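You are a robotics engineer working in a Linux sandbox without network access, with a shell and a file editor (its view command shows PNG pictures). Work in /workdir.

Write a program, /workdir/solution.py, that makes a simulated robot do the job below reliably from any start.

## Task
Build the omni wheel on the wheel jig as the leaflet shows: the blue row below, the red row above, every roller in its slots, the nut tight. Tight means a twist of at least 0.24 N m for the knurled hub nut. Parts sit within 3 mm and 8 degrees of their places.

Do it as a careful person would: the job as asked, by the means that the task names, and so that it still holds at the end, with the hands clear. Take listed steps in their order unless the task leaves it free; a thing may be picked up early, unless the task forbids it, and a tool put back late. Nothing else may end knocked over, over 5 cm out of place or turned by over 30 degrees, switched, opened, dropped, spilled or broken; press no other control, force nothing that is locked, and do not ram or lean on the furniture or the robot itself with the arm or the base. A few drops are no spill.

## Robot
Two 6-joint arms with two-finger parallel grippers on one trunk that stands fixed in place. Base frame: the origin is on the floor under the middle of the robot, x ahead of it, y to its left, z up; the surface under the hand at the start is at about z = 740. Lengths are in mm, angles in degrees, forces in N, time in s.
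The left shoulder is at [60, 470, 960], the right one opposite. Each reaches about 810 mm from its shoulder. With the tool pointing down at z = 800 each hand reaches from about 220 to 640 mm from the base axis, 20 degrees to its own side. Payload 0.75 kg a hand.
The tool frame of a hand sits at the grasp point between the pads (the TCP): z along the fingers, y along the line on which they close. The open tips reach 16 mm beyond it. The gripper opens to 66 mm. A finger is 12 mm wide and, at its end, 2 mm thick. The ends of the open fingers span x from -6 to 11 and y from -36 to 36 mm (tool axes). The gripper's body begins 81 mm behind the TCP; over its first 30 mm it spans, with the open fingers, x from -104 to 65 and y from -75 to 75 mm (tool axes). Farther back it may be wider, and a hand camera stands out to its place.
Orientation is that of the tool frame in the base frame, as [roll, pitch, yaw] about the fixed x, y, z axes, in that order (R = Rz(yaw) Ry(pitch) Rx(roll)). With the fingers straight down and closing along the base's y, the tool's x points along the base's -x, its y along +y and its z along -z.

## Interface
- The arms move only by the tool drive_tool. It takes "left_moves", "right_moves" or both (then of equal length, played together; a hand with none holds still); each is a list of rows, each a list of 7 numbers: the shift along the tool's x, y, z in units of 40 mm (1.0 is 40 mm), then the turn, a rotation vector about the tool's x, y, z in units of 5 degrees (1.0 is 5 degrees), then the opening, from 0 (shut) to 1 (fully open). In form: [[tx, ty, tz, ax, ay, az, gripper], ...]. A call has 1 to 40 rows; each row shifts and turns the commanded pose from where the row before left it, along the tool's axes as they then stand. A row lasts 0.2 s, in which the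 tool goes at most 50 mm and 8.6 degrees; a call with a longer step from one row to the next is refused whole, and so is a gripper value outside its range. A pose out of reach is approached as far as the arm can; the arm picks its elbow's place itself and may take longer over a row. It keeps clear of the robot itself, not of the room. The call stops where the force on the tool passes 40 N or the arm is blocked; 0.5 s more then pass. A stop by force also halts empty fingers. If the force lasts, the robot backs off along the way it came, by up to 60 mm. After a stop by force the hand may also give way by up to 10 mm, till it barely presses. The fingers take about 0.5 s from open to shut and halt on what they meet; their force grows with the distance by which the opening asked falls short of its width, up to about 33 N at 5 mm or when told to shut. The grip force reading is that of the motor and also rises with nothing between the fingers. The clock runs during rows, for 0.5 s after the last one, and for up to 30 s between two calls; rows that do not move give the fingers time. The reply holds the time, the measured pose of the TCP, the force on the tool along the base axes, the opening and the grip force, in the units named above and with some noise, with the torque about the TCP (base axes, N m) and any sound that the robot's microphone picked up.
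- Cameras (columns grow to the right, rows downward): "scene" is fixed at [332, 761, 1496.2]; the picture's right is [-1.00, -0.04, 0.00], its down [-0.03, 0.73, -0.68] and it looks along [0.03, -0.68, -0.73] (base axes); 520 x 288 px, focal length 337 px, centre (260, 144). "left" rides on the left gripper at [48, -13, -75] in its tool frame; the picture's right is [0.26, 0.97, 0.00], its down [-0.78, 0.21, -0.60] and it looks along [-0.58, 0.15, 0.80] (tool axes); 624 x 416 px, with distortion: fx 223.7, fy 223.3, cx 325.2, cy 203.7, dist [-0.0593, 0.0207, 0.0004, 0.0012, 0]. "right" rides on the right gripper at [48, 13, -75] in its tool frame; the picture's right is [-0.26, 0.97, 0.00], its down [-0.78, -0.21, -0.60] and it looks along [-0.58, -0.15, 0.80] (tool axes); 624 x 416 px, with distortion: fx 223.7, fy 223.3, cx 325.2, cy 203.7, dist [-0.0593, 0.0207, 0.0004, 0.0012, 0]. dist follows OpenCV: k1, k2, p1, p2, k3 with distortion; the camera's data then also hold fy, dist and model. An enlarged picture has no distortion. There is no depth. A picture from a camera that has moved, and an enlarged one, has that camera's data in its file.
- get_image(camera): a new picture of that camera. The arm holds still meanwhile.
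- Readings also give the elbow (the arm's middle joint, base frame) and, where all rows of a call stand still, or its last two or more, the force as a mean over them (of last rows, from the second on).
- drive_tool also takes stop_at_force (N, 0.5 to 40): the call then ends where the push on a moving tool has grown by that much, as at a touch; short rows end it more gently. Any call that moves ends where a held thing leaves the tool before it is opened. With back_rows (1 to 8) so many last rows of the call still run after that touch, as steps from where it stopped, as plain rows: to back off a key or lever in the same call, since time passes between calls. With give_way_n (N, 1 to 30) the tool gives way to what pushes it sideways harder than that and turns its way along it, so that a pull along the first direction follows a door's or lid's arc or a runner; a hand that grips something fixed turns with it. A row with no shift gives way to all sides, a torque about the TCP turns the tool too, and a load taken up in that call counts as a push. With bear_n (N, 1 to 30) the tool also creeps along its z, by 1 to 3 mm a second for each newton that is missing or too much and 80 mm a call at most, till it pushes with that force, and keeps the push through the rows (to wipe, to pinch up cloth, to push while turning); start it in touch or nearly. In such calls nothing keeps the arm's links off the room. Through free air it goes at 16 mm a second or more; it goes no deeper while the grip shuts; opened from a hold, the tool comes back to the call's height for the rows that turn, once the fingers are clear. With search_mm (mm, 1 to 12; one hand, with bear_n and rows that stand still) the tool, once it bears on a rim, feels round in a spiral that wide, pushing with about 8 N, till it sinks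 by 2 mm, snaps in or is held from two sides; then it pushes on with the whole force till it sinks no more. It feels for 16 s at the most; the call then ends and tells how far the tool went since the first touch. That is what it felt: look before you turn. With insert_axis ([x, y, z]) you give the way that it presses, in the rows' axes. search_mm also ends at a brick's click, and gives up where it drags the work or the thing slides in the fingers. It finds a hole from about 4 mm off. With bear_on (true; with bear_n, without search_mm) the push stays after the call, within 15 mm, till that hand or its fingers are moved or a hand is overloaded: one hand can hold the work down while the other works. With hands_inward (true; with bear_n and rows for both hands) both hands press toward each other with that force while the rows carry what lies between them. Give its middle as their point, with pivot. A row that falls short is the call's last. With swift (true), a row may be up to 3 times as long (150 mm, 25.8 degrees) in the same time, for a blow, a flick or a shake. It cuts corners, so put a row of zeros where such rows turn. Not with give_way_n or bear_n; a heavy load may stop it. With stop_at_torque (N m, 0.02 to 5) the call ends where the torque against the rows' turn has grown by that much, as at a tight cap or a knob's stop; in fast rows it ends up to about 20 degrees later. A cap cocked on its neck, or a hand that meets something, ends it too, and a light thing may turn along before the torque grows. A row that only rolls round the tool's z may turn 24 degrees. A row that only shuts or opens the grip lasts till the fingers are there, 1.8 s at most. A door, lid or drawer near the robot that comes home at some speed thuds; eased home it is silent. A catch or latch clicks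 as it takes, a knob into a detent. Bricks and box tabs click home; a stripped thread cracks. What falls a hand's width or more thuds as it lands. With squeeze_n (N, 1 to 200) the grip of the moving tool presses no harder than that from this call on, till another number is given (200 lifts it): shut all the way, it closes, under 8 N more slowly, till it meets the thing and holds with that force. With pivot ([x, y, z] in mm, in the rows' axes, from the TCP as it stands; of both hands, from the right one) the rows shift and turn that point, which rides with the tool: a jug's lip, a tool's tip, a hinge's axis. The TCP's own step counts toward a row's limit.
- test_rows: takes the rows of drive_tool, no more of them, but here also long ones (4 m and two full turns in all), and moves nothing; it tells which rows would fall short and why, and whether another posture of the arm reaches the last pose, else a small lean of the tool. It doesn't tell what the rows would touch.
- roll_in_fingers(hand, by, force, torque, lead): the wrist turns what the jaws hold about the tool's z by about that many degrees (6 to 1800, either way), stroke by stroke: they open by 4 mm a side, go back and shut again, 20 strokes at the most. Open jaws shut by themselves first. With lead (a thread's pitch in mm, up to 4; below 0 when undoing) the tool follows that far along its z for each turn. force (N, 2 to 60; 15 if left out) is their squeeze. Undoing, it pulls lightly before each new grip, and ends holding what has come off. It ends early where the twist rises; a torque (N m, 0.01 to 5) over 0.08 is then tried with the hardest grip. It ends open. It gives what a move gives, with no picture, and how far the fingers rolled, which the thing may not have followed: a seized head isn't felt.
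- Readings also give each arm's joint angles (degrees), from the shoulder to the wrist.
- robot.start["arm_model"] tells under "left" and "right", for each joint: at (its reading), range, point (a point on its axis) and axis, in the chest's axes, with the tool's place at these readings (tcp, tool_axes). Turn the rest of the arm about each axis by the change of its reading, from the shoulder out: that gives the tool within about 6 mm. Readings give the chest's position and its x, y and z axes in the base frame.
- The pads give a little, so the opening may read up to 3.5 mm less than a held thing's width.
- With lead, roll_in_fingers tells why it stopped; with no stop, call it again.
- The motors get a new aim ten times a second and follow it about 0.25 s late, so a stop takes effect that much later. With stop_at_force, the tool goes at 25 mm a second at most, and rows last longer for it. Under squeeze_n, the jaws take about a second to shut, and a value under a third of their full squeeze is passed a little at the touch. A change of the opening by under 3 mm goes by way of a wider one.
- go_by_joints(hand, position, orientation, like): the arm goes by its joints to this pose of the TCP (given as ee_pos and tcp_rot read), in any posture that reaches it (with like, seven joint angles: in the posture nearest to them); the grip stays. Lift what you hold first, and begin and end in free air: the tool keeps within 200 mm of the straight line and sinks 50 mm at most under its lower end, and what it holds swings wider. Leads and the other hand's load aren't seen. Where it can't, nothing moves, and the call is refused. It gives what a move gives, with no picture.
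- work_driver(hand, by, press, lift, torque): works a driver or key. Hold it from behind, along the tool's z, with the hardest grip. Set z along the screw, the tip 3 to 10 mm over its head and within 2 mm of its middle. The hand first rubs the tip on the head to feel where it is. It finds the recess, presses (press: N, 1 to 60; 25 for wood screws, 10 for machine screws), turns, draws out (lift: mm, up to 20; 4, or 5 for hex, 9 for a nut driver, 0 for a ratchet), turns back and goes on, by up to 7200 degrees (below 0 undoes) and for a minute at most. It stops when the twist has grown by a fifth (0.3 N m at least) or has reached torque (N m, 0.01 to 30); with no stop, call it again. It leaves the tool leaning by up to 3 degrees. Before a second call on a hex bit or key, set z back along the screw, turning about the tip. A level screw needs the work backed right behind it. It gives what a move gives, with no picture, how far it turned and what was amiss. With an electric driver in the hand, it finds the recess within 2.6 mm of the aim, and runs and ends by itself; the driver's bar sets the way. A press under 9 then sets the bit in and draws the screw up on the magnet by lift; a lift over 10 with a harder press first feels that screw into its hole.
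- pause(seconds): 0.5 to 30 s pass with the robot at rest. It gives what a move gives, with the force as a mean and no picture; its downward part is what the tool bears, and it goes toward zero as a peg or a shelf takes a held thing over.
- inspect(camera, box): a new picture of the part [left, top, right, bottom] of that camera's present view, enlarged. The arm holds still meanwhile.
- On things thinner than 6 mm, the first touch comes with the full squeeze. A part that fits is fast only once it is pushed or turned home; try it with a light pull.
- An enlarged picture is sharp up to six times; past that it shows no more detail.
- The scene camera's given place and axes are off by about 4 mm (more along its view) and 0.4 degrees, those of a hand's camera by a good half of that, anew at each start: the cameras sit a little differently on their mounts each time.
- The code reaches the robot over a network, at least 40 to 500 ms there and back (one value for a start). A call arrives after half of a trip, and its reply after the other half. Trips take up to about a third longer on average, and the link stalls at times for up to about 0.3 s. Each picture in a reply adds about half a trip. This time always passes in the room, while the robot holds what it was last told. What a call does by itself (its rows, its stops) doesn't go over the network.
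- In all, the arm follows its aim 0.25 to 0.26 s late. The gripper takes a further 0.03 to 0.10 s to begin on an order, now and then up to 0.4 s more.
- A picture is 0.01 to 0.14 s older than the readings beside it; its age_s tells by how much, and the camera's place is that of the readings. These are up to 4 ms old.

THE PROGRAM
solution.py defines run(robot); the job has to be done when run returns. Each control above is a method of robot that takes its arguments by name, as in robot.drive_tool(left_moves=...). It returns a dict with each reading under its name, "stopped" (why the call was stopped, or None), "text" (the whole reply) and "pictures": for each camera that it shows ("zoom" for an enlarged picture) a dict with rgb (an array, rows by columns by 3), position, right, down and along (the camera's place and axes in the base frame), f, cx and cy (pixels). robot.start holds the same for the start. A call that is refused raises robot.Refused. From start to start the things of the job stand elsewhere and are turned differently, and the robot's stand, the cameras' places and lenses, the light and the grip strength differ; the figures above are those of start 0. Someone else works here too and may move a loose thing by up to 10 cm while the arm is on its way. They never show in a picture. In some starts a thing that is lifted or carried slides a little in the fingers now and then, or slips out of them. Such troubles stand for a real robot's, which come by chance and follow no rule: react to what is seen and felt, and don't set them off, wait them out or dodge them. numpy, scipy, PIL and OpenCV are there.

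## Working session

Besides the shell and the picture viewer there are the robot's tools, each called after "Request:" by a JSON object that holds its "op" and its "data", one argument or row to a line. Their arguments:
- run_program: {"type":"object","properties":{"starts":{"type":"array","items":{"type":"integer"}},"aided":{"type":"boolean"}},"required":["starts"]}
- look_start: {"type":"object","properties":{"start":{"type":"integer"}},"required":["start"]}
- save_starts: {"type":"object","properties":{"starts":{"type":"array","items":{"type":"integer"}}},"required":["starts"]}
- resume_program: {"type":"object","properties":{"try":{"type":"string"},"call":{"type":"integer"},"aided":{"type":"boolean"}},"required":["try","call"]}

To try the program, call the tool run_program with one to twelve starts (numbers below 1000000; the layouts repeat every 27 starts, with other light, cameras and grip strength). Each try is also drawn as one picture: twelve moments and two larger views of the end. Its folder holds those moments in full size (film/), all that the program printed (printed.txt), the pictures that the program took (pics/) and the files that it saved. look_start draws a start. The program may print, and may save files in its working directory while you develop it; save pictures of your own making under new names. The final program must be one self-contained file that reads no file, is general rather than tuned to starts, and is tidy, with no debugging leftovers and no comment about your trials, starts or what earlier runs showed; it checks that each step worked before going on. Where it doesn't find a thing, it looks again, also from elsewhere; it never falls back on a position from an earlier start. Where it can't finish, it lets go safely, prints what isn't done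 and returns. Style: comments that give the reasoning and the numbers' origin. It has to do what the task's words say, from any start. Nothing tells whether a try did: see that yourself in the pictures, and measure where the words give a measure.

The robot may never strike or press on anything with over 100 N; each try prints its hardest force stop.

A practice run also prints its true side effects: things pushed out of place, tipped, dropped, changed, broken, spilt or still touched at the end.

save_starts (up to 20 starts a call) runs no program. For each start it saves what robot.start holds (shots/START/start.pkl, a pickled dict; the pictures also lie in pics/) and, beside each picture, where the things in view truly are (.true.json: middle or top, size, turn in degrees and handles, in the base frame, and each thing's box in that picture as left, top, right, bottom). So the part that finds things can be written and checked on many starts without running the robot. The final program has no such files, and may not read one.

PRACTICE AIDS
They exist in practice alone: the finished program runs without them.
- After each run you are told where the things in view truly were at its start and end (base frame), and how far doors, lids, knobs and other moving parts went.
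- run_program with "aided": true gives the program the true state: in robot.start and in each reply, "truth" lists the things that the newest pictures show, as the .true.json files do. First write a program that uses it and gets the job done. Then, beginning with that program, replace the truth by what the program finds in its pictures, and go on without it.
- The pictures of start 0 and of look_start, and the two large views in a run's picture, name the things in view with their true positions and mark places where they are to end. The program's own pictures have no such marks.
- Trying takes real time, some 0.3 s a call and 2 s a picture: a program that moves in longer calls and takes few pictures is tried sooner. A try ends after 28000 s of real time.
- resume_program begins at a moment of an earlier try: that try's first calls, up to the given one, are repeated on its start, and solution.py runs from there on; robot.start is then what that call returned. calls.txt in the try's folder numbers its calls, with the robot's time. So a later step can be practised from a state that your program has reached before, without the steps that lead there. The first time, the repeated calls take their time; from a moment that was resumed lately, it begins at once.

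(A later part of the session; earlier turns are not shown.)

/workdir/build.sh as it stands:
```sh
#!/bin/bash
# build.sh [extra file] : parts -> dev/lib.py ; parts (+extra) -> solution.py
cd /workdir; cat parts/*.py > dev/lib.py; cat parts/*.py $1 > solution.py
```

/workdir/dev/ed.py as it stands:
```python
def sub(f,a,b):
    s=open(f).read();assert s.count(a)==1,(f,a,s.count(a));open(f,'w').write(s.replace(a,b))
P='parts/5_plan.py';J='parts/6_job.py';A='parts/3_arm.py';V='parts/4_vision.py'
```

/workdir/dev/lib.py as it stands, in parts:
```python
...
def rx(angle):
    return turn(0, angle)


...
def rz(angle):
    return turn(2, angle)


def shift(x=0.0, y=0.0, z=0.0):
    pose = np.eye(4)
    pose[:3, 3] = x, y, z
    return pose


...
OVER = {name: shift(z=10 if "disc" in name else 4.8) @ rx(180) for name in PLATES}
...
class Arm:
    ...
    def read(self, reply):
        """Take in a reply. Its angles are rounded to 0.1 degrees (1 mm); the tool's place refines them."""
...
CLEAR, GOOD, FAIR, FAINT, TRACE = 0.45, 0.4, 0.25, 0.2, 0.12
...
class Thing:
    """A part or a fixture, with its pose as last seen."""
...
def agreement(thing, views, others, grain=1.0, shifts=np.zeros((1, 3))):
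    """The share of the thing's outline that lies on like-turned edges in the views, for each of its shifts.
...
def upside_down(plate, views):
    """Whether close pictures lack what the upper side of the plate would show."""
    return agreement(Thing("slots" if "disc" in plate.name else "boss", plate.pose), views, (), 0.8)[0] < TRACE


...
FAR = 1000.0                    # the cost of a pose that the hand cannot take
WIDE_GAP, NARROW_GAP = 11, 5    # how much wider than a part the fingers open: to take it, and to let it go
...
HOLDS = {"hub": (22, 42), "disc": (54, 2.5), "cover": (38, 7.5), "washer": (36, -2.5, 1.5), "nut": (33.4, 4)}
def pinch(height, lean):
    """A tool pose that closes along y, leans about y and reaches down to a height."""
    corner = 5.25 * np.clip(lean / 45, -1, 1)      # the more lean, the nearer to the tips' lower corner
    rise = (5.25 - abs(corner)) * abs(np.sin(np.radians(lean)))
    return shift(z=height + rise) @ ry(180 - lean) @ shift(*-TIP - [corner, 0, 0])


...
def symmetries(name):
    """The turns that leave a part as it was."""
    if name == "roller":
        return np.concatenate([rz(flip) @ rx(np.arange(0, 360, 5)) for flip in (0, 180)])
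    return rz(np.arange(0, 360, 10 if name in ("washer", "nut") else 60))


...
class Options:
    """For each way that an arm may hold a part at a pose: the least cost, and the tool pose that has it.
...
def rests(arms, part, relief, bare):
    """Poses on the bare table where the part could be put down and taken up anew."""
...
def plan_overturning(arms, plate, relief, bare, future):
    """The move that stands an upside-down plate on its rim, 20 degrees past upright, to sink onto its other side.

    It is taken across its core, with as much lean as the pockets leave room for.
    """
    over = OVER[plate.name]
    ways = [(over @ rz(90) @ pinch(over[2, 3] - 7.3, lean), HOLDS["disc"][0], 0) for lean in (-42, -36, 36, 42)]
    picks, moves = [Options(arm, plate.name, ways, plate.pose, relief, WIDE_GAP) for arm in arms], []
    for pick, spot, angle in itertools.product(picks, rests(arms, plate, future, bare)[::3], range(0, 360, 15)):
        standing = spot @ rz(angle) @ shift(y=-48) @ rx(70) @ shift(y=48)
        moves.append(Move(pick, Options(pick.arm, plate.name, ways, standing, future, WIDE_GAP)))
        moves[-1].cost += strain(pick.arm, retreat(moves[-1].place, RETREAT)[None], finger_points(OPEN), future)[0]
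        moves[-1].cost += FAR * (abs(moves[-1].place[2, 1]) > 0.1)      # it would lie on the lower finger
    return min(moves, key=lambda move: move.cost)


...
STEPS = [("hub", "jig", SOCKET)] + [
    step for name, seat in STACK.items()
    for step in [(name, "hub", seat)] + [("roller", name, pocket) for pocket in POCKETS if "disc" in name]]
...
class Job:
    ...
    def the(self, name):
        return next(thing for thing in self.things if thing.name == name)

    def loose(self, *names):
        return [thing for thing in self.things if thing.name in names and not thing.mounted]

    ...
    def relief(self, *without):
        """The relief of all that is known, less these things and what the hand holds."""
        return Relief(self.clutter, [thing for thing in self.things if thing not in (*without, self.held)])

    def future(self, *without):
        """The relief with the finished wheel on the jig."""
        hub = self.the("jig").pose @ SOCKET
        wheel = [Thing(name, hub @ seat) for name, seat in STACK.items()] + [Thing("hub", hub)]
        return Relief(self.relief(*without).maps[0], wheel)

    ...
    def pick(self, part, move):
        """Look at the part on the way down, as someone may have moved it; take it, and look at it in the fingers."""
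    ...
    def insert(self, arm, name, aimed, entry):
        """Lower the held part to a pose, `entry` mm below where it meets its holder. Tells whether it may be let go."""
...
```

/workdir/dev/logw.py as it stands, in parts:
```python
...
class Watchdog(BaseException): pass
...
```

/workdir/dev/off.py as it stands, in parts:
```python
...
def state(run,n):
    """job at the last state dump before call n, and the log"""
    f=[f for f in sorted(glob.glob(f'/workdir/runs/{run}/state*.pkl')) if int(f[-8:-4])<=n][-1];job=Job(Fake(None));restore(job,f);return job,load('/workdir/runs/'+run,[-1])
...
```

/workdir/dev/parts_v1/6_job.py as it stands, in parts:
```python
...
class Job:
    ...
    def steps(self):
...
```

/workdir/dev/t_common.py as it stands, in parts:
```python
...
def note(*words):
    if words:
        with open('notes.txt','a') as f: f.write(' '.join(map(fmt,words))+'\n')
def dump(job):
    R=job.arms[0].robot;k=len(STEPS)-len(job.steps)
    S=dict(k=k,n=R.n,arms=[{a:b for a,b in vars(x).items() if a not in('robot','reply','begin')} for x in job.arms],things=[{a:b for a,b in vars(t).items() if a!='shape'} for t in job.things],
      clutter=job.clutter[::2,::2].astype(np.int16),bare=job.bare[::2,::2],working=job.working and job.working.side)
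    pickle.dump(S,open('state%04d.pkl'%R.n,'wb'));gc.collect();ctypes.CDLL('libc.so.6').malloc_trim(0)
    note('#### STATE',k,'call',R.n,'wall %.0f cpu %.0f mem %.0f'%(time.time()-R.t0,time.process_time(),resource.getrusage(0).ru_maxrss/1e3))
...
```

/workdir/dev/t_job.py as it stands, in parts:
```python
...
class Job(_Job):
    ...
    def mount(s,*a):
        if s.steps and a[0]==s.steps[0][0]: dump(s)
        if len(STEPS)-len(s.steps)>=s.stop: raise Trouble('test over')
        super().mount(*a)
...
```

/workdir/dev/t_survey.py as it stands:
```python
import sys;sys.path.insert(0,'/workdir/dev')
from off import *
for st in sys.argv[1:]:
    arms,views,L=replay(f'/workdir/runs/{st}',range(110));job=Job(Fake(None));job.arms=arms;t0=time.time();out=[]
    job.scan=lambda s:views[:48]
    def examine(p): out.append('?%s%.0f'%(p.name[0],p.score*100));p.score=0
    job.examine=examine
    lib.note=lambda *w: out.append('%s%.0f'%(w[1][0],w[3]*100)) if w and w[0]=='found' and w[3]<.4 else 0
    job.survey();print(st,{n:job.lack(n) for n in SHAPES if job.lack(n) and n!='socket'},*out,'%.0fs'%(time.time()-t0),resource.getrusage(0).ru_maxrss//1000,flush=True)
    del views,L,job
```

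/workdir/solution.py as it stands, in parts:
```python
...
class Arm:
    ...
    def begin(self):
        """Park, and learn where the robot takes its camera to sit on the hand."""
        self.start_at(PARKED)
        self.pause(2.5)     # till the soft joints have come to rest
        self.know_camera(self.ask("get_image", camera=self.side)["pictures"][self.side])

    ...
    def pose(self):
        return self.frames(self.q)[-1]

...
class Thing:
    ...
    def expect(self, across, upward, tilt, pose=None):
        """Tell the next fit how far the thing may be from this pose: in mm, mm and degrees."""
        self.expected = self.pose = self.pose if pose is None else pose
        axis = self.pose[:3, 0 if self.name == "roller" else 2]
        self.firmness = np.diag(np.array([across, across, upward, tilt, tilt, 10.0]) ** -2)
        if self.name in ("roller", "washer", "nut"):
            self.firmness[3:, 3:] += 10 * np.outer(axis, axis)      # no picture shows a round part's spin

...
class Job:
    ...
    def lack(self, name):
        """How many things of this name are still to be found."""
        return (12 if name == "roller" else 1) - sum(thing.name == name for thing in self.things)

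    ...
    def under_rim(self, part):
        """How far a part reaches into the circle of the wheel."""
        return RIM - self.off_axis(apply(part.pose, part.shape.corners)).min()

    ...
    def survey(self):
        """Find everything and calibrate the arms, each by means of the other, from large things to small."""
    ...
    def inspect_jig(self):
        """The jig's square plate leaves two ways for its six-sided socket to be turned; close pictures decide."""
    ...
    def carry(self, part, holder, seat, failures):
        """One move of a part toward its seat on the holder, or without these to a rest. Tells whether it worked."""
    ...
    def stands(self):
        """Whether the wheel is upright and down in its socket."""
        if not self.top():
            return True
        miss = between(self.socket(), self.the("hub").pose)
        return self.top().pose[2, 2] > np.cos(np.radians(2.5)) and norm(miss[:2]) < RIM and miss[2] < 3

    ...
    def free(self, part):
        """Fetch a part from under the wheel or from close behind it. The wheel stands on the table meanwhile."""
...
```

```bash
cd /workdir && cat dev/t_dry.py dev/off.py; nproc; free -g; cat parts/3_arm.py
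```

```text
# offline dry run: recorded survey pictures, ideal arm, no vision afterwards
import sys;sys.path.insert(0,'/workdir/dev')
from off import *
class Sim:
    class Refused(Exception): pass
    def __init__(s): s.n=0;s.t=0;s.w={'left':66,'right':66};s.turned=0
    def reply(s,a):
        s.n+=1;s.t+=1;q=a.joints(a.cmd,False);q=q-a.lag(q,1);T=a.frames(q,False)[-1]
        if near_trunk(a,a.joints(a.cmd,False)) : print('NEAR TRUNK')
        return {a.side+'_joint angles':np.insert(q*a.signs,2,0),a.side+'_ee_pos':T[:3,3],a.side+'_gripper_width':s.w[a.side],a.side+'_grip_force':0,a.side+'_ft_torque':[0,0,max(0,s.turned-2100)*.0045],'stopped':None,'text':''}
    def pause(s,seconds): return s.reply(job.working)
    def go_by_joints(s,hand,position,orientation,like):
        a=A[hand];a.cmd=shift(*position);a.cmd[:3,:3]=Rotation.from_euler('xyz',orientation,degrees=True).as_matrix();return s.reply(a)
    def drive_tool(s,**k):
        a=A['left' if 'left_moves' in k else 'right']
        for r in k[a.side+'_moves']:
            st=np.array(r[:6])*ROW;s.t+=.2
            if norm(st[:3])>50 or norm(st[3:])>8.6: print('LONG ROW',st);traceback.print_stack(limit=5)
            a.cmd=a.cmd@nudge(np.eye(4),st);s.w[a.side]=r[6]*66 or s.hold-1
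            if r[6]==0 and not job.steps: s.turned+=norm(st[3:])
            q=a.joints(a.cmd,False)
            if q[1]>69.5 or q[4]<12 or q[2]<20 or abs(q[5])>175: print('LIMIT',q.round())
        return s.reply(a)
for st in sys.argv[1:]:
    arms,views,L=replay(f'/workdir/runs/{st}',range(110));R=Sim();job=Job(R);job.arms=arms;A={a.side:a for a in arms};t0=time.time()
    for a in arms: a.robot=R;a.begin=lambda a=a:a.start_at(PARKED)
    job.scan=lambda s:views[:48];job.look_around=lambda p,*a:best_views(views[:48],p,5)
    def look(point,d,r,c):
        arm=min(arms,key=lambda arm: norm(arm.shoulder - point));V=viewpoints(arm,point,d,c,job.relief())
        if len(V)<c: print('few views',point,len(V))
        for t in V: job.travel(arm,arm.joints(t),TABLE+90)
    def examine(p):
        look(p.middle,190,0,3)
        if p not in job.things: print('doubtful',p.name,p.middle,p.score);p.score=.5
        return True
    job.examine=examine;job.inspect_wheel=lambda:[];job.observe=lambda *a:1;job.feel=lambda a:None
    pick=job.pick
    def pk(part,move): R.hold=move.width;pick(part,move)
    job.pick=pk
    out=[]
    def nt(*w):
        if w and w[0]=='== plan': out.append('%s%s%.0f%s'%(w[2][0],w[4][0].upper(),w[5],'' if w[7] else '*'))
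        elif w and w[0] in('TROUBLE','== stroke','socket'): note(*w)
        elif w and w[0]=='found': out.append('%s%.0f'%(w[1][0],w[3]*100))
        if w and w[0]=='TROUBLE': print(' '.join(out));pickle.dump(dict(things=[(t.name,t.pose,t.mounted) for t in job.things],clutter=job.clutter,bare=job.bare,err=[a.errors for a in arms],k=len(STEPS)-len(job.steps)),open('/tmp/stuck.pkl','wb'));sys.exit()
    lib.note=nt
    job.build();job.withdraw();print(st,' '.join(out),'calls',R.n,'sim',round(R.t),'cpu %.0f'%(time.time()-t0),'mem',resource.getrusage(0).ru_maxrss//1000,job.twist)
import sys,pickle,time,json,glob;sys.path.insert(0,'/workdir/dev')
import lib
from lib import *
from logw import *
exec(open('/workdir/dev/t_common.py').read())
def note(*w):
    if w: print(*map(fmt,w))
lib.note=note
np.set_printoptions(precision=2,suppress=True,linewidth=200)
def replay(d,pics=True):
    L=load(d,pics);arms={s:Arm(Fake(L[0][2]),s) for s in('left','right')};views=[]
    for a in arms.values():
        if a.side in L[0][2]['pictures']: a.read(L[0][2]);a.know_camera(L[0][2]['pictures'][a.side])
    for i,(n,kw,r) in enumerate(L):
        if n=='inspect' and kw['camera'] in arms:
            if 'rgb' in r['pictures']['zoom']:
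                v=View(arms[kw['camera']],r['pictures']['zoom']);v.n=i;v.truth=r.get('truth');views.append(v)
        elif n=='get_image' and kw['camera'] in arms: arms[kw['camera']].know_camera(r['pictures'][kw['camera']])
        elif 'left_ee_pos' in r:
            for a in arms.values(): a.read(r)
    return list(arms.values()),views,L
def truth(s):
    D={}
    for f in glob.glob(f'/workdir/shots/{s%27}/pics/*.true.json'):
        for t in json.load(open(f))['things']: D[(t['name'],tuple(t['centre']))]=t
    return list(D.values())
def save(name,im): cv2.imwrite(name,np.ascontiguousarray(im[...,::-1]))
def tile(ims,cols,sc=1):
    h=max(i.shape[0] for i in ims);w=max(i.shape[1] for i in ims);M=np.zeros((h*((len(ims)+cols-1)//cols),w*cols,3),np.uint8)
    for k,i in enumerate(ims): M[k//cols*h:k//cols*h+i.shape[0],k%cols*w:k%cols*w+i.shape[1]]=i
    return cv2.resize(M,None,fx=sc,fy=sc,interpolation=cv2.INTER_AREA)
def mosaic(views,z=748,step=1.5):
    g=level_grid(BENCH,z,step);S=[]
    for v in views:
        im,ok=v.from_above(g);im=im.astype(np.float32);im[~ok]=np.nan;S.append(im)
    import warnings;warnings.simplefilter('ignore')
    return np.nan_to_num(np.nanmedian(S,0)).astype(np.uint8)[::-1]
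def draw(view,things,others=(),n=260,up=1):
    im=cv2.resize(view.rgb,None,fx=up,fy=up,interpolation=cv2.INTER_CUBIC)
    for t in things:
        P,N=visible_edges(t,view,others,n);o=[1]*len(P)
        for (u,v),oo in zip((view.pixels(P)+.5)*up-.5,o):
            if 0<=u<im.shape[1]-1 and 0<=v<im.shape[0]-1: im[int(round(v)),int(round(u))]=(0,255,0) if oo else (255,0,255)
    return im
def crop(view,thing,things=None,size=400,margin=1.15,n=260,others=()):
    import copy
    c=view.pixels(thing.middle);C=view.pixels(apply(thing.pose,np.concatenate(thing.shape.solids)));c=(C.min(0)+C.max(0))/2;r=np.abs(C-c).max()*margin;k=size/2/r
    M=np.array([[k,0,size/2-k*c[0]],[0,k,size/2-k*c[1]]]);v=copy.copy(view)
    v.rgb=cv2.warpAffine(view.rgb,M,(size,size),flags=cv2.INTER_CUBIC);v.free=cv2.warpAffine(view.free,M,(size,size));v.f=view.f*k;v.centre=view.centre*k+M[:,2]
    return draw(v,[thing] if things is None else things,others,n)
def scene(s,run='014'):
    arms,views,L=replay(f'/workdir/runs/{run}_start{s}');views=views[:48];E,T=pickle.load(open(f'/workdir/dev/found{s}.pkl','rb'))
    for a,e in zip(arms,E): a.errors=e
    for v in views: v.update()
    return arms,views,[Thing(n,p) for n,p in T]
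def aims(d):
    """per drive call: n, side, aim, q, time, rows"""
    L=load(d,False);A={s:Arm(Fake(L[0][2]),s) for s in('left','right')};out=[]
    for i,(n,kw,r) in enumerate(L):
        if n=='go_by_joints':
            a=A[kw['hand']];a.command=shift(*kw['position']);a.command[:3,:3]=Rotation.from_euler('xyz',kw['orientation'],degrees=True).as_matrix()
        if n=='drive_tool' and 'time' in r:
            s='left' if 'left_moves' in kw else 'right';a=A[s];a.read(r)
            if a.command is None: continue
            for row in kw[s+'_moves']: a.command=a.command@nudge(np.eye(4),np.array(row[:6])*[40,40,40,5,5,5])
            out.append((i,s,a.joints(a.command,False),a.q,r['time'],len(kw[s+'_moves']),a.jacobian(a.q),r))
            if r['stopped']: a.command=a.pose
    return out
def state(run,n):
    """job at the last state dump before call n, and the log"""
    f=[f for f in sorted(glob.glob(f'/workdir/runs/{run}/state*.pkl')) if int(f[-8:-4])<=n][-1];job=Job(Fake(None));restore(job,f);return job,load('/workdir/runs/'+run,[-1])
def viewat(job,L,i):
    n,kw,r=L[i];a=job.arms[kw['camera']=='right'];a.read(next(x[2] for x in L[i::-1] if 'left_ee_pos' in x[2]));p=dict(r['pictures']['zoom']);p['rgb']=cv2.imread(p['file'])[...,::-1].copy();return View(a,p)
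def viewsin(job,L,a,b): return [viewat(job,L,i) for i in range(a,b+1) if L[i][0]=='inspect']
2
               total        used        free      shared  buff/cache   available
Mem:               3           0           2           0           1           3
Swap:              0           0           0


# ---------------------------------------------------------------------- arms
# Link lengths, axes and ranges are those of robot.start["arm_model"]. Its third joint is
# fixed and left out; the left arm counts three of its joints the other way round.
AXES = (2, 1, 1, 2, 1, 2)
CRANK, FOREARM, HAND = 59.55, 300.0, 199.75
LINKS = (shift(), shift(), shift(CRANK, 0, 300), shift(z=FOREARM), shift(), shift(z=HAND))
UPPER_ARM = np.hypot(CRANK, 300)
OPEN = 66.0                                 # the gripper's widest opening
ROW = np.array([40, 40, 40, 5, 5, 5])       # the units of drive_tool
TIP = np.array([2.75, 0, 16.5])             # the middle of the fingertips' ends, which are 10.5 mm wide
FINE, TRIMMED = [3, 4, 5, 1], [0, 1, 5, 2]  # fine moves: wrist and shoulder set x, y, yaw and z
# The joints' ranges, narrowed to keep elbow and wrist off their straight postures, where they wander.
LOWEST = np.array([-120, -60, 34, -100, 18, -168])
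HIGHEST = np.array([120, 70, 150, 100, 122, 168])
PARKED = np.array([0.0, -20, 110, 0, 90, 0])        # high up and drawn in, out of the other arm's way


class Trouble(Exception):
    """A step did not work; the caller looks at the table again and starts it anew."""


def tip_step(a, b):
    """How the fingertips move from one tool pose to another: x, y, yaw and z."""
    return between(a @ shift(*TIP), b @ shift(*TIP))[TRIMMED]


class Arm:
    """One arm with its camera. Poses are true ones, that is, after the calibration."""

    def __init__(self, robot, side):
        self.robot, self.side = robot, side
        self.hand = 1 if side == "left" else -1
        self.shoulder = np.array([60.0, 470.0 * self.hand, 960.0])
        self.signs = np.array([-self.hand, 1, 1, -self.hand, 1, -self.hand])
        # Errors of the joints' zeros (6), the camera's mount (6) and the shoulder's place (6).
        self.errors = np.zeros(18)
        self.opening = OPEN
        # The commanded joint angles and tool pose, and the true pose that they are meant to bring about.
        self.aim = self.command = self.goal = None
        self.reply = self.q = self.width = self.mount = self.focal = self.middle = None

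    def begin(self):
        """Park, and learn where the robot takes its camera to sit on the hand."""
        self.start_at(PARKED)
        self.pause(2.5)     # till the soft joints have come to rest
        self.know_camera(self.ask("get_image", camera=self.side)["pictures"][self.side])

    def know_camera(self, picture):
        self.mount = inv(self.frames(self.q, False)[-1]) @ camera_pose(picture)
        self.focal, self.middle = picture["f"], np.array([picture["cx"], picture["cy"]])

    def base(self, true):
        """The shoulder's pose: as it is, or as the robot takes it to be."""
        return nudge(shift(*self.shoulder), self.errors[12:] * true)

    def frames(self, q, true=True):
        """The links' poses at the joint readings q: as they are, or as the robot takes them to be."""
        frames = [self.base(true)]
        for link, axis, angle in zip(LINKS, AXES, (q + self.errors[:6] * true).T):
            frames.append(frames[-1] @ link @ turn(axis, angle))
        return frames[1:]

    def joints(self, pose, true=True):
        """The joint readings at a tool pose or an array of them, with the elbow up."""
        pose = inv(self.base(true)) @ pose
        wrist = pose[..., :3, 3] - HAND * pose[..., :3, 2]
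        cosine = ((wrist ** 2).sum(-1) - UPPER_ARM ** 2 - FOREARM ** 2) / (2 * UPPER_ARM * FOREARM)
        bend, crank = np.arccos(np.clip(cosine, -1, 1)), np.arctan2(CRANK, 300)
        lift = np.arctan2(FOREARM * np.sin(bend), UPPER_ARM + FOREARM * np.cos(bend))
        shoulder = np.arctan2(norm(wrist[..., :2], axis=-1), wrist[..., 2]) - lift - crank
        m = ry(-np.degrees(shoulder + bend + crank)) @ rz(-heading(wrist)) @ pose
        angles = (np.radians(heading(wrist)), shoulder, bend + crank,
                  np.arctan2(m[..., 1, 2], m[..., 0, 2]), np.arccos(np.clip(m[..., 2, 2], -1, 1)),
                  np.arctan2(m[..., 2, 1], -m[..., 2, 0]))
        return np.degrees(np.stack(angles, -1)) - self.errors[:6] * true

    def spare(self, pose):
        """Degrees left to the nearest joint limit; below 0 the pose is out of reach."""
        q = self.joints(pose)
        return np.minimum(q - LOWEST, HIGHEST - q).min(-1)

    def camera(self, q):
        return self.frames(q)[-1] @ nudge(self.mount, self.errors[6:12])

    def jacobian(self, q, true=True, point=(0, 0, 0)):
        """How a point of the tool shifts, and how the tool turns, for a degree of each joint."""
        frames = self.frames(q, true)
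        axes = np.array([frame[:3, axis] for frame, axis in zip(frames, AXES)])
        levers = apply(frames[-1], point) - np.array(frames)[:, :3, 3]
        return np.r_[np.radians(np.cross(axes, levers)).T, axes.T]

    @property
    def pose(self):
        return self.frames(self.q)[-1]

    @property
    def push(self):
        """With how many newtons the hand presses down, from the shoulder's give of a degree to 2.4 N m.

        The force reading would not do, as the friction of all the joints shows in it.
        """
        return (self.aim - self.q - self.lag(self.q, 1))[1] * 2400 / norm(self.pose[:2, 3] - self.shoulder[:2])

    @property
    def twist(self):
        """The clockwise torque on what is held (N m), from the last joint, which has hardly any friction."""
        return self.reply[self.side + "_ft_torque"] @ self.frames(self.q, False)[-1][:3, 2] / self.pose[2, 2]

    def ask(self, control, **arguments):
        try:
            return getattr(self.robot, control)(**arguments)
        except self.robot.Refused as refusal:
            raise Trouble(str(refusal)) from refusal

    def pause(self, seconds=0.5):
        self.read(self.ask("pause", seconds=seconds))

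    def read(self, reply):
        """Take in a reply. Its angles are rounded to 0.1 degrees (1 mm); the tool's place refines them."""
        self.reply = reply
        self.width = reply[self.side + "_gripper_width"]
        q = np.delete(reply[self.side + "_joint angles"], 2) * self.signs
        miss = reply[self.side + "_ee_pos"] - self.frames(q, False)[-1][:3, 3]
        lever = self.jacobian(q, False)[:3]
        self.q = q + lever.T @ np.linalg.solve(lever @ lever.T + 3 * np.eye(3), miss)

    def start_at(self, q):
        """Go to joint angles by an absolute move, after which the commanded pose is known."""
        command = self.frames(q, False)[-1]
        angles = Rotation.from_matrix(command[:3, :3]).as_euler("xyz", degrees=True)
        self.read(self.ask("go_by_joints", hand=self.side, position=command[:3, 3].tolist(),
                           orientation=angles.tolist(), like=np.insert(q * self.signs, 2, 0).tolist()))
        self.aim, self.command = q, command
        self.heed()

    def drive(self, aims, **options):
        """Command a run of joint angles, one a row."""
        for first in range(0, len(aims), 40):
            rows, command = [], self.command
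            for aim in aims[first:first + 40]:
                step = (between(np.eye(4), inv(command) @ self.frames(aim, False)[-1]) / ROW).round(3)
                command = command @ nudge(np.eye(4), step * ROW)
                rows.append(step.tolist() + [self.opening / OPEN])
            self.read(self.ask("drive_tool", **{self.side + "_moves": rows}, **options))
            self.aim, self.command = aim, command
            self.heed()

    def heed(self):
        """After a stop, or a row that fell short, the robot commands the pose that it has measured."""
        if self.reply["stopped"] or "out of reach" in self.reply["text"]:
            self.aim, self.goal = self.q + self.lag(self.q, 1), self.pose
            self.command = self.frames(self.aim, False)[-1]
            raise Trouble(self.reply["stopped"] or f"the {self.side} arm fell short")

    def lag(self, q, way):
        """How far the aim must lie from q for the joints to stop there, coming that way (+1 or -1).

        Sag and friction are the mean and half the difference of what a joint falls short by when it comes
        from either side. The shoulder's grow with its load, and are given for a wrist 550 mm out.
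        """
        reach = norm(self.frames(q)[4][:2, 3] - self.shoulder[:2]) / 550
        sag, friction = np.array([[0, -1.3 * reach, -0.3, 0, -0.1, 0], [0.08, 0.7 * reach, 0.25, 0.1, 0.15, 0.2]])
        return sag + way * friction

    def follow(self, path, speed=1.0):
        """Move through joint postures, leading each joint by its sag and friction."""
        aims, last = [self.aim], self.q
        for q in path:
            way = np.clip((q - last) / 0.3, -1, 1)
            aim = q + self.lag(q, way)
            # At speed 1 a row keeps well under the limits of 50 mm and 8.6 degrees.
            change = np.array([self.jacobian(end, False) @ (aim - aims[-1]) for end in (aims[-1], aim)])
            rows = max((norm(change.reshape(2, 2, 3), axis=2) / [36, 6.5]).max(), np.abs(aim - aims[-1]).max() / 8)
            aims += list(np.linspace(aims[-1], aim, int(rows / speed) + 2)[1:])
            last = q
        self.goal = self.frames(last)[-1]
        self.drive(aims[1:] + aims[-1:])

    def fine_step(self, q, wanted, joints=FINE):
        """The turns of these joints that move the fingertips by (x, y, yaw, z)."""
        step, count = np.zeros(6), len(joints)
        step[joints] = np.linalg.solve(self.jacobian(q, point=TIP)[np.ix_(TRIMMED[:count], joints)], wanted[:count])
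        return step

    def above(self, goal, height):
        """The posture with the fingertips this high over a goal, and with base and elbow as at the goal."""
        q = self.joints(goal)
        for _ in range(4):
            q = q + self.fine_step(q, tip_step(self.frames(q)[-1], shift(z=height) @ goal))
        return q

    def creep(self, goal, across=0.8, upward=0.8):
        """A short, slow step to a new goal that also makes up these shares of the miss at the last one.

        Shoulder and elbow stick for a centimetre when they turn back. So the elbow rests,
        the shoulder only ever sinks, and the wrist, with the least friction, does the rest.
        """
        miss = tip_step(self.pose, self.goal).clip(-8, 8)
        wanted = tip_step(self.goal, goal) + miss * [across, across, across, upward]
        step = self.fine_step(self.q, wanted)
        if step[1] < 0:
            step = self.fine_step(self.q, wanted, FINE[:3])
        if np.abs(self.aim - self.q).max() > 9 or np.abs(step).max() > 30:      # a free joint trails by 2 degrees
            raise Trouble(f"the {self.side} hand does not follow")
        rows = int(max(norm(wanted) / 3, np.abs(step).sum() / 3)) + 1
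        self.goal = goal
        self.drive(list(np.linspace(self.aim, self.aim + step, rows + 1)[1:]))

    def settle(self, across, upward=np.inf):
        """Trim till the fingertips are within so many mm of the goal across, and of its height from above.

        The wrist sticks and slips by some 0.5 mm at each move, so there is no use in asking for less than 0.8.
        """
        for _ in range(10):
            miss = tip_step(self.goal, self.pose)
            sink = miss[3] > upward and self.push < 4
            if norm(miss[:2]) < across and abs(miss[2]) < 1.5 * across and not sink:
                break
            self.creep(self.goal, upward=0.8 * sink)

    def rise(self, height):
        """Lift the fingertips straight up from where they are; the wrist keeps its trim."""
        aim = self.aim.copy()
        aim[1] = (self.q + self.lag(self.q, -1))[1]
        path = [self.above(self.pose, rise) for rise in np.linspace(0, height, int(height / 6) + 2)]
        self.goal = self.frames(path[-1])[-1]
        self.drive([aim + q - self.q for q in path])

    def grip(self, opening, squeeze=200):
        """Work the fingers where the hand stands."""
        self.opening = min(opening, OPEN)
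        self.drive([self.aim], squeeze_n=squeeze)

    def look(self, point, radius):
        """An enlarged picture of the ball of this radius round a point."""
        local = apply(inv(self.camera(self.q)), point)
        size = np.array([312, 208])
        half = size * np.clip(self.focal * radius * norm(local) / local[2] ** 2 / size[1], 0.2, 1)
        slant = local[:2] / local[2]        # the box is given in the plain picture, which the lens draws in by 4 %
        middle = np.clip(self.middle + self.focal * slant * (1 - 0.04 * min(slant @ slant, 1)), half, 2 * size - half)
        return self.view(np.r_[middle - half, middle + half].round().tolist())

    def view(self, frame):
        view = View(self, self.ask("inspect", camera=self.side, box=frame)["pictures"]["zoom"])
        self.q = view.q
        return view


def camera_pose(picture):
    pose = shift(*picture["position"])
    axes = np.array([picture["right"], picture["down"], picture["along"]]).T
    pose[:3, :3] = Rotation.from_matrix(axes).as_matrix()
    return pose


def gaze(arm, point, distance, lean, sway, roll):
    """The tool pose that shows a point in the upper part of the picture, clear of the fingers."""
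    pose = rz(heading(point - arm.shoulder)) @ rx(sway) @ ry(180 - lean) @ rz(roll)
    return shift(*point) @ pose @ shift(*-apply(arm.mount @ rx(25), [0, 0, distance]))


# Points of the left half of the table (x, y), each with a distance, lean, sway and roll of the hand
# to look from. They vary widely so that every joint's error shows.
SURVEY = [(340, 470, 330, 0, 0, 70), (480, 480, 260, -10, 25, -20), (600, 440, 330, 15, 0, -90),
          (580, 300, 290, 12, -25, 0), (470, 330, 360, 0, 15, 100), (340, 310, 270, -20, -20, 20),
          (340, 160, 330, -5, 25, -70), (470, 180, 280, 20, 0, -140), (600, 150, 330, 25, -20, -50),
          (590, 0, 330, 25, 15, 20), (470, 20, 280, 25, -15, 120), (340, 0, 330, 10, 10, 50)]


def survey_poses(arm, scatter):
    """The tool poses to look at the arm's half of the table from; with scatter they are new ones each time."""
    side = 1 if arm.side == "left" else -0.8      # the work place reaches farther to the left
    looks = SURVEY + scatter * DICE.uniform(-1, 1, np.shape(SURVEY)) * [40, 60, 30, 8, 8, 25]
    poses = [gaze(arm, np.array([x, y * side, TABLE]), distance, lean, sway * arm.hand, roll * arm.hand)
             for x, y, distance, lean, sway, roll in looks]
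    return [pose for pose in poses if not scatter or arm.spare(pose) > 0]
```

```bash
cd /workdir && grep -n "CLEAR, \|TRACE =" parts/*.py | head -3; export OMP_NUM_THREADS=1
python3 - <<'E'
exec(open('/workdir/dev/ed.py').read())
sub(V,'''    return agreement(Thing("slots" if "disc" in plate.name else "boss", plate.pose), views, (), 0.8)[0] < TRACE''','''    marks = Thing("slots" if "disc" in plate.name else "boss", plate.pose)
    return agreement(marks, views, (), 0.8)[0] < (TRACE + FAINT) / 2''')
E
./build.sh "dev/t_common.py dev/t_job.py"
(timeout 560 python3 dev/t_dry.py 024_start6 027_start31 > /tmp/dry_c.txt 2>&1 &) ; timeout 560 python3 dev/t_survey.py 027_start18 027_start29 027_start33 024_start10 > /tmp/sur_c.txt 2>&1; sleep 5; cat /tmp/dry_b.txt; echo; cat /tmp/dry_c.txt; echo ----; cat /tmp/sur_b.txt | cut -c1-400; echo; cat /tmp/sur_c.txt | cut -c1-400
```

```text
parts/4_vision.py:7:CLEAR, GOOD, FAIR, FAINT, TRACE = 0.45, 0.4, 0.25, 0.2, 0.12
doubtful roller [ 632.92 -306.75  751.57] 0.289093472767309
socket [15.3 52.3] 90.37 [0.0 0.1 0.0 -0.0 0.1 -0.0]
== stroke 782 right 14.78 90 36.00
024_start6 j62 t69 b39 b50 r48 r45 b42 n85 w79 h53 r55 r54 r54 r53 r50 r48 r44 r42 r41 r38 r36 r50 rR19* rL7* hR2 bL3 rL4 rR3 rR5 rL8 rR8 rL9 bL2 rL3 rR8 rR8 rR11* rL4 rR5 rR4 rR16 rL2 wL4 nR3 calls 1027 sim 2717 cpu 72 mem 306 0.383073531962113
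doubtful roller [ 686.54 -336.84  752.97] 0.24213531864065413
doubtful roller [484.13 440.82 748.49] 0.1783765381169226
socket [61.9 19.2] 0.31 [-0.1 -0.1 0.1 -0.2 0.3 -0.2]
== stroke 737 right 11.33 105 30.00
027_start31 j71 t68 b42 b54 b51 r49 r47 w80 n73 h49 r58 r57 r56 r55 r54 r53 r46 r45 r38 r37 r50 r50 rR19* rR6* hL5 bR4 rR5 rR7 rL5 rR3 rR3 rR12 bL5 rL10 rR5 rL5 rR3 rR5 rR15 rR9 rL4 wR3 nR1 calls 950 sim 2491 cpu 66 mem 336 0.3837131078396184

doubtful roller [ 632.92 -306.75  751.57] 0.289093472767309
socket [15.3 52.3] 90.37 [0.0 0.1 0.0 -0.0 0.1 -0.0]
== stroke 782 right 14.78 90 36.00
024_start6 j62 t69 b39 b50 r48 r45 b42 n85 w79 h53 r55 r54 r54 r53 r50 r48 r44 r42 r41 r38 r36 r50 rR19* rL7* hR2 bL3 rL4 rR3 rR5 rL8 rR8 rL9 bL2 rL3 rR8 rR8 rR11* rL4 rR5 rR4 rR16 rL2 wL4 nR3 calls 1027 sim 2717 cpu 86 mem 309 0.383073531962113
doubtful roller [ 686.54 -336.84  752.97] 0.24213531864065413
doubtful roller [484.13 440.82 748.49] 0.1783765381169226
socket [61.9 19.2] 0.31 [-0.1 -0.1 0.1 -0.2 0.3 -0.2]
== stroke 737 right 11.33 105 30.00
027_start31 j71 t68 b42 b54 b51 r49 r47 w80 n73 h49 r58 r57 r56 r55 r54 r53 r46 r45 r38 r37 r50 r50 rR19* rR6* hL5 bR4 rR5 rR7 rL5 rR3 rR3 rR12 bL5 rL10 rR5 rL5 rR3 rR5 rR15 rR9 rL4 wR3 nR1 calls 950 sim 2491 cpu 79 mem 336 0.3837131078396184
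----
027_start18 {} b27 r36 r40 r39 38s 306
027_start29 {'roller': 1} ?r34 ?r23 ?r19 ?r18 ?r17 ?r17 ?r25 ?r18 49s 325
027_start33 {} b38 r40 ?r34 ?r18 ?r17 ?r16 ?r12 r40 48s 325
024_start10 {'roller': 1} b32 r37 r39 r38 ?r34 ?r14 ?r13 ?r13 47s 325

027_start18 {'slots': 1, 'boss': 1} b27 r36 r40 r39 48s 299
027_start29 {'slots': 1, 'boss': 1, 'roller': 1} ?r34 ?r23 ?r19 ?r18 ?r17 ?r17 ?r25 ?r18 57s 306
027_start33 {'slots': 1, 'boss': 1} b38 r40 ?r34 ?r18 ?r17 ?r16 ?r12 r40 56s 309
024_start10 {'slots': 1, 'boss': 1, 'roller': 1} b32 r37 r39 r38 ?r34 ?r14 ?r13 ?r13 58s 327
```

```bash
cd /workdir && export OMP_NUM_THREADS=1 && ls runs | tr '\n' ' ' | cut -c1-1800; cat > dev/t_over.py <<'E'
import sys;sys.path.insert(0,'/workdir/dev')
from off import *
rng=np.random.default_rng(0)
for st in sys.argv[1:]:
    job,L=state(st,600);out=[]
    for name in ('red cover','red disc'):
        if not job.loose(name): continue
        p=job.the(name);keep=p.pose
        spots=rests(job.arms,p,job.future(p),job.bare)
        for k in range(2):
            t=time.time();p.pose=spots[rng.integers(len(spots))]@rz(rng.uniform(0,60))@OVER[name]
            m=plan_overturning(job.arms,p,job.relief(p),job.bare,job.future(p))
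            out.append('%s %s %.0f lean %.0f/%.0f %.0fs'%(name[4],m.arm.side[0],m.cost,np.degrees(np.arccos(-m.pick[2,2])),np.degrees(np.arccos(-m.place[2,2])),time.time()-t))
        p.pose=keep
    print(st,len(STEPS)-len(job.steps),' | '.join(out))
E
timeout 500 python3 dev/t_over.py 030_start3 030_start17 030_start5 030_start8 027_start18 027_start29 027_start31 027_start33
```

```text
002_start1 003_start1 004_start1 005_start1 005_start10 005_start2 006_start1 007_start1 008_start1 009_start1 010_start1 011_start1 011_start28 011_start55 011_start82 012_start1 013_start1 014_start0 014_start1 014_start14 014_start2 014_start3 014_start4 014_start5 014_start8 015_start0 015_start14 016_start0 016_start14 016_start4 016_start8 017_start0 018_start4 019_start4 020_start4 021_start4 022_start4 023_start0 023_start1 023_start17 023_start2 023_start3 023_start5 023_start8 023_start9 024_start10 024_start11 024_start12 024_start13 024_start14 024_start15 024_start16 024_start4 024_start6 024_start7 025_start10 026_start10 027_start18 027_start19 027_start27 027_start28 027_start29 027_start31 027_start33 027_start37 027_start38 027_start39 027_start40 027_start44 028_start0 028_start1 028_start2 028_start3 028_start4 028_start5 028_start8 028_start9 029_start0 029_start1 029_start13 029_start15 029_start16 029_start3 029_start5 029_start9 030_start0 030_start14 030_start15 030_start16 030_start17 030_start3 030_start5 030_start7 030_start8 030_start9 
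030_start3 8 c l 1018 lean 42/68 0s | c l 1018 lean 42/68 0s | d r 25 lean 42/68 0s | d l 24 lean 42/68 0s
030_start17 6 c l 1017 lean 42/68 0s | c l 1017 lean 42/68 0s | d l 23 lean 42/68 0s | d l 23 lean 42/68 0s
030_start5 4 c l 1020 lean 42/68 0s | c l 1020 lean 42/68 0s | d l 1020 lean 42/68 0s | d l 26 lean 42/68 0s
030_start8 0 c l 1017 lean 42/68 0s | c l 1017 lean 42/68 0s | d r 24 lean 42/68 0s | d l 23 lean 42/68 0s
027_start18 10 c l 1019 lean 42/68 0s | c l 1019 lean 42/68 0s
027_start29 7 c l 1019 lean 42/68 0s | c l 1019 lean 42/68 0s | d l 1019 lean 42/68 0s | d l 2002 lean 36/74 0s
027_start31 2 c l 1018 lean 42/68 0s | c l 1018 lean 42/68 0s | d l 24 lean 42/68 0s | d l 24 lean 42/68 0s
027_start33 8 c l 1021 lean 42/68 0s | c l 1021 lean 42/68 0s | d r 1025 lean 42/68 0s | d l 29 lean 42/68 0s
```

```bash
cd /workdir && export OMP_NUM_THREADS=1 && sed -i 's/p.pose=spots\[/p.pose=shift(z=10.2*("cover" in name))@spots[/' dev/t_over.py && timeout 500 python3 dev/t_over.py 030_start3 030_start17 030_start5 030_start8 027_start18 027_start29 027_start31 027_start33
```

```text
030_start3 8 c r 25 lean 42/68 0s | c l 23 lean 42/68 0s | d r 25 lean 42/68 0s | d l 24 lean 42/68 0s
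030_start17 6 c l 21 lean 42/68 0s | c l 22 lean 42/68 0s | d l 23 lean 42/68 0s | d l 23 lean 42/68 0s
030_start5 4 c l 27 lean 42/68 0s | c l 1020 lean 42/68 0s | d l 1020 lean 42/68 0s | d l 26 lean 42/68 0s
030_start8 0 c r 23 lean 42/68 0s | c l 21 lean 42/68 0s | d r 24 lean 42/68 0s | d l 23 lean 42/68 0s
027_start18 10 c l 23 lean 42/68 0s | c l 24 lean 42/68 0s
027_start29 7 c l 1019 lean 42/68 0s | c l 1019 lean 42/68 0s | d l 1019 lean 42/68 0s | d l 2002 lean 36/74 0s
027_start31 2 c l 23 lean 42/68 0s | c l 24 lean 42/68 0s | d l 24 lean 42/68 0s | d l 24 lean 42/68 0s
027_start33 8 c l 28 lean 42/68 0s | c l 27 lean 42/68 0s | d r 1025 lean 42/68 0s | d l 29 lean 42/68 0s
```

```bash
cd /workdir && export OMP_NUM_THREADS=1 && cat > /tmp/o2.py <<'E'
import sys;sys.path.insert(0,'/workdir/dev')
from off import *
rng=np.random.default_rng(0)
for st in ['027_start29','030_start5']:
    job,L=state(st,600);name='red cover';p=job.the(name)
    spots=rests(job.arms,p,job.future(p),job.bare);print(st,[s[:2,3] for s in spots[::3]])
    over=OVER[name];ways = [(over @ rz(90) @ pinch(over[2, 3] - 7.3, lean), HOLDS["disc"][0], 0) for lean in (-42, -36, 36, 42)]
    for s in spots[::3]:
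        p.pose=shift(z=10.2)@s@OVER[name]
        print(s[:2,3],'pick',[Options(a,name,ways,p.pose,job.relief(p),WIDE_GAP).costs.round() for a in job.arms],
          'place',[min(Options(a,name,ways,s@rz(an)@shift(y=-48)@rx(70)@shift(y=48),job.future(p),WIDE_GAP).costs.min() for an in range(0,360,15)).round() for a in job.arms])
E
timeout 300 python3 /tmp/o2.py
```

```text
027_start29 [array([335., 185.]), array([390., 185.]), array([305., 230.]), array([625., 470.]), array([ 670., -355.])]
[335. 185.] pick [array([5., 2., 2., 3.]), array([  10., 1000., 1000.,   13.])] place [np.float64(9.0), np.float64(1000.0)]
[390. 185.] pick [array([5., 2., 2., 3.]), array([1000., 1000., 1000., 1000.])] place [np.float64(8.0), np.float64(1000.0)]
[305. 230.] pick [array([7., 2., 2., 4.]), array([1000., 1000., 1000., 1000.])] place [np.float64(9.0), np.float64(1000.0)]
[625. 470.] pick [array([13.,  5.,  4.,  5.]), array([1000., 1000., 1000., 1000.])] place [np.float64(9.0), np.float64(1000.0)]
[ 670. -355.] pick [array([1000., 1000., 1000., 1000.]), array([1000., 1000.,    9., 1000.])] place [np.float64(1000.0), np.float64(1000.0)]
030_start5 [array([390., -20.]), array([315., 165.]), array([ 320., -335.]), array([650., 295.]), array([ 675., -415.])]
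[390. -20.] pick [array([8., 3., 3., 6.]), array([7., 3., 3., 4.])] place [np.float64(12.0), np.float64(1000.0)]
[315. 165.] pick [array([1000.,    2.,    2.,    3.]), array([1000.,    6.,    4.,    4.])] place [np.float64(10.0), np.float64(1000.0)]
[ 320. -335.] pick [array([1000., 1000., 1000., 1000.]), array([1000.,    2.,    3.,    5.])] place [np.float64(1000.0), np.float64(11.0)]
[650. 295.] pick [array([1000.,    4.,    2.,    3.]), array([1000., 1000., 1000., 1000.])] place [np.float64(10.0), np.float64(1000.0)]
[ 675. -415.] pick [array([1000., 1000., 1000., 1000.]), array([1000.,    5.,    3.,   14.])] place [np.float64(1000.0), np.float64(14.0)]
```

```bash
cd /workdir && export OMP_NUM_THREADS=1 && python3 - <<'E'
exec(open('/workdir/dev/ed.py').read())
sub(P,'''    return rz(np.arange(0, 360, 10 if name in ("washer", "nut") else 60))''','''    return rz(np.arange(0, 360, {"washer": 10, "nut": 10, "plate on its rim": 180}.get(name, 60)))''')
sub(P,'''Options(pick.arm, plate.name, ways, standing, future, WIDE_GAP)))''','''Options(pick.arm, "plate on its rim", ways, standing, future, WIDE_GAP)))''')
sub(P,'''        moves[-1].cost += FAR * (abs(moves[-1].place[2, 1]) > 0.1)      # it would lie on the lower finger
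''','')
E
./build.sh "dev/t_common.py dev/t_job.py"; timeout 500 python3 dev/t_over.py 030_start3 030_start17 030_start5 030_start8 027_start18 027_start29 027_start31 027_start33
```

```text
030_start3 8 c r 25 lean 42/68 0s | c l 23 lean 42/68 0s | d r 25 lean 42/68 0s | d l 24 lean 42/68 0s
030_start17 6 c l 21 lean 42/68 0s | c l 22 lean 42/68 0s | d l 23 lean 42/68 0s | d l 23 lean 42/68 0s
030_start5 4 c l 27 lean 42/68 0s | c l 1020 lean 42/68 0s | d l 1020 lean 42/68 0s | d l 26 lean 42/68 0s
030_start8 0 c r 23 lean 42/68 0s | c l 21 lean 42/68 0s | d r 24 lean 42/68 0s | d l 23 lean 42/68 0s
027_start18 10 c l 23 lean 42/68 0s | c l 24 lean 42/68 0s
027_start29 7 c l 1019 lean 42/68 0s | c l 1019 lean 42/68 0s | d l 1019 lean 42/68 0s | d l 2002 lean 36/74 0s
027_start31 2 c l 23 lean 42/68 1s | c l 24 lean 42/68 0s | d l 24 lean 42/68 0s | d l 24 lean 42/68 0s
027_start33 8 c l 28 lean 42/68 0s | c l 27 lean 42/68 0s | d r 1025 lean 42/68 0s | d l 29 lean 42/68 1s
```

```bash
cd /workdir && cat > dev/t_flip.py <<'E'
# practice only: exercise free() and the overturning
from logw import Watchdog
_Job3=Job
class Job(_Job3):
    def build(s):
        try:
            for a in s.arms: a.begin()
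            s.survey();s.inspect_jig()
            for k in range(2):
                name,holder,seat=s.steps[0];s.mount(name,s.the(holder),seat);del s.steps[0]
            p=max(s.loose('roller'),key=s.under_rim);dump(s);note('FREE',s.arms[0].robot.n,p.middle,s.under_rim(p))
            s.free(p);note('FREED',s.arms[0].robot.n,s.stands(),[s.under_rim(p) for p in s.loose('roller')]);dump(s)
            for name in ('blue cover','red disc'):
                p=s.the(name);p.expect(1,1,1,p.pose@OVER[name])
                for k in range(4):
                    p=s.the(name);note('FLIP',s.arms[0].robot.n,name,k,p.middle,p.pose[2,2]);dump(s)
                    up=p.pose[2,2]>0
                    ok=s.carry(p,None,None,0)
                    if up or s.lack(name): note('LAST',name,ok,s.lack(name));break
        except Exception as e: note('EXC',traceback.format_exc()[-1200:])
        raise Watchdog('test over')
print=lambda *a:note('PRINT',*a)
E
./build.sh "dev/t_common.py dev/t_job.py dev/t_flip.py"; python3 -m py_compile solution.py
```

```text
(no output)
```

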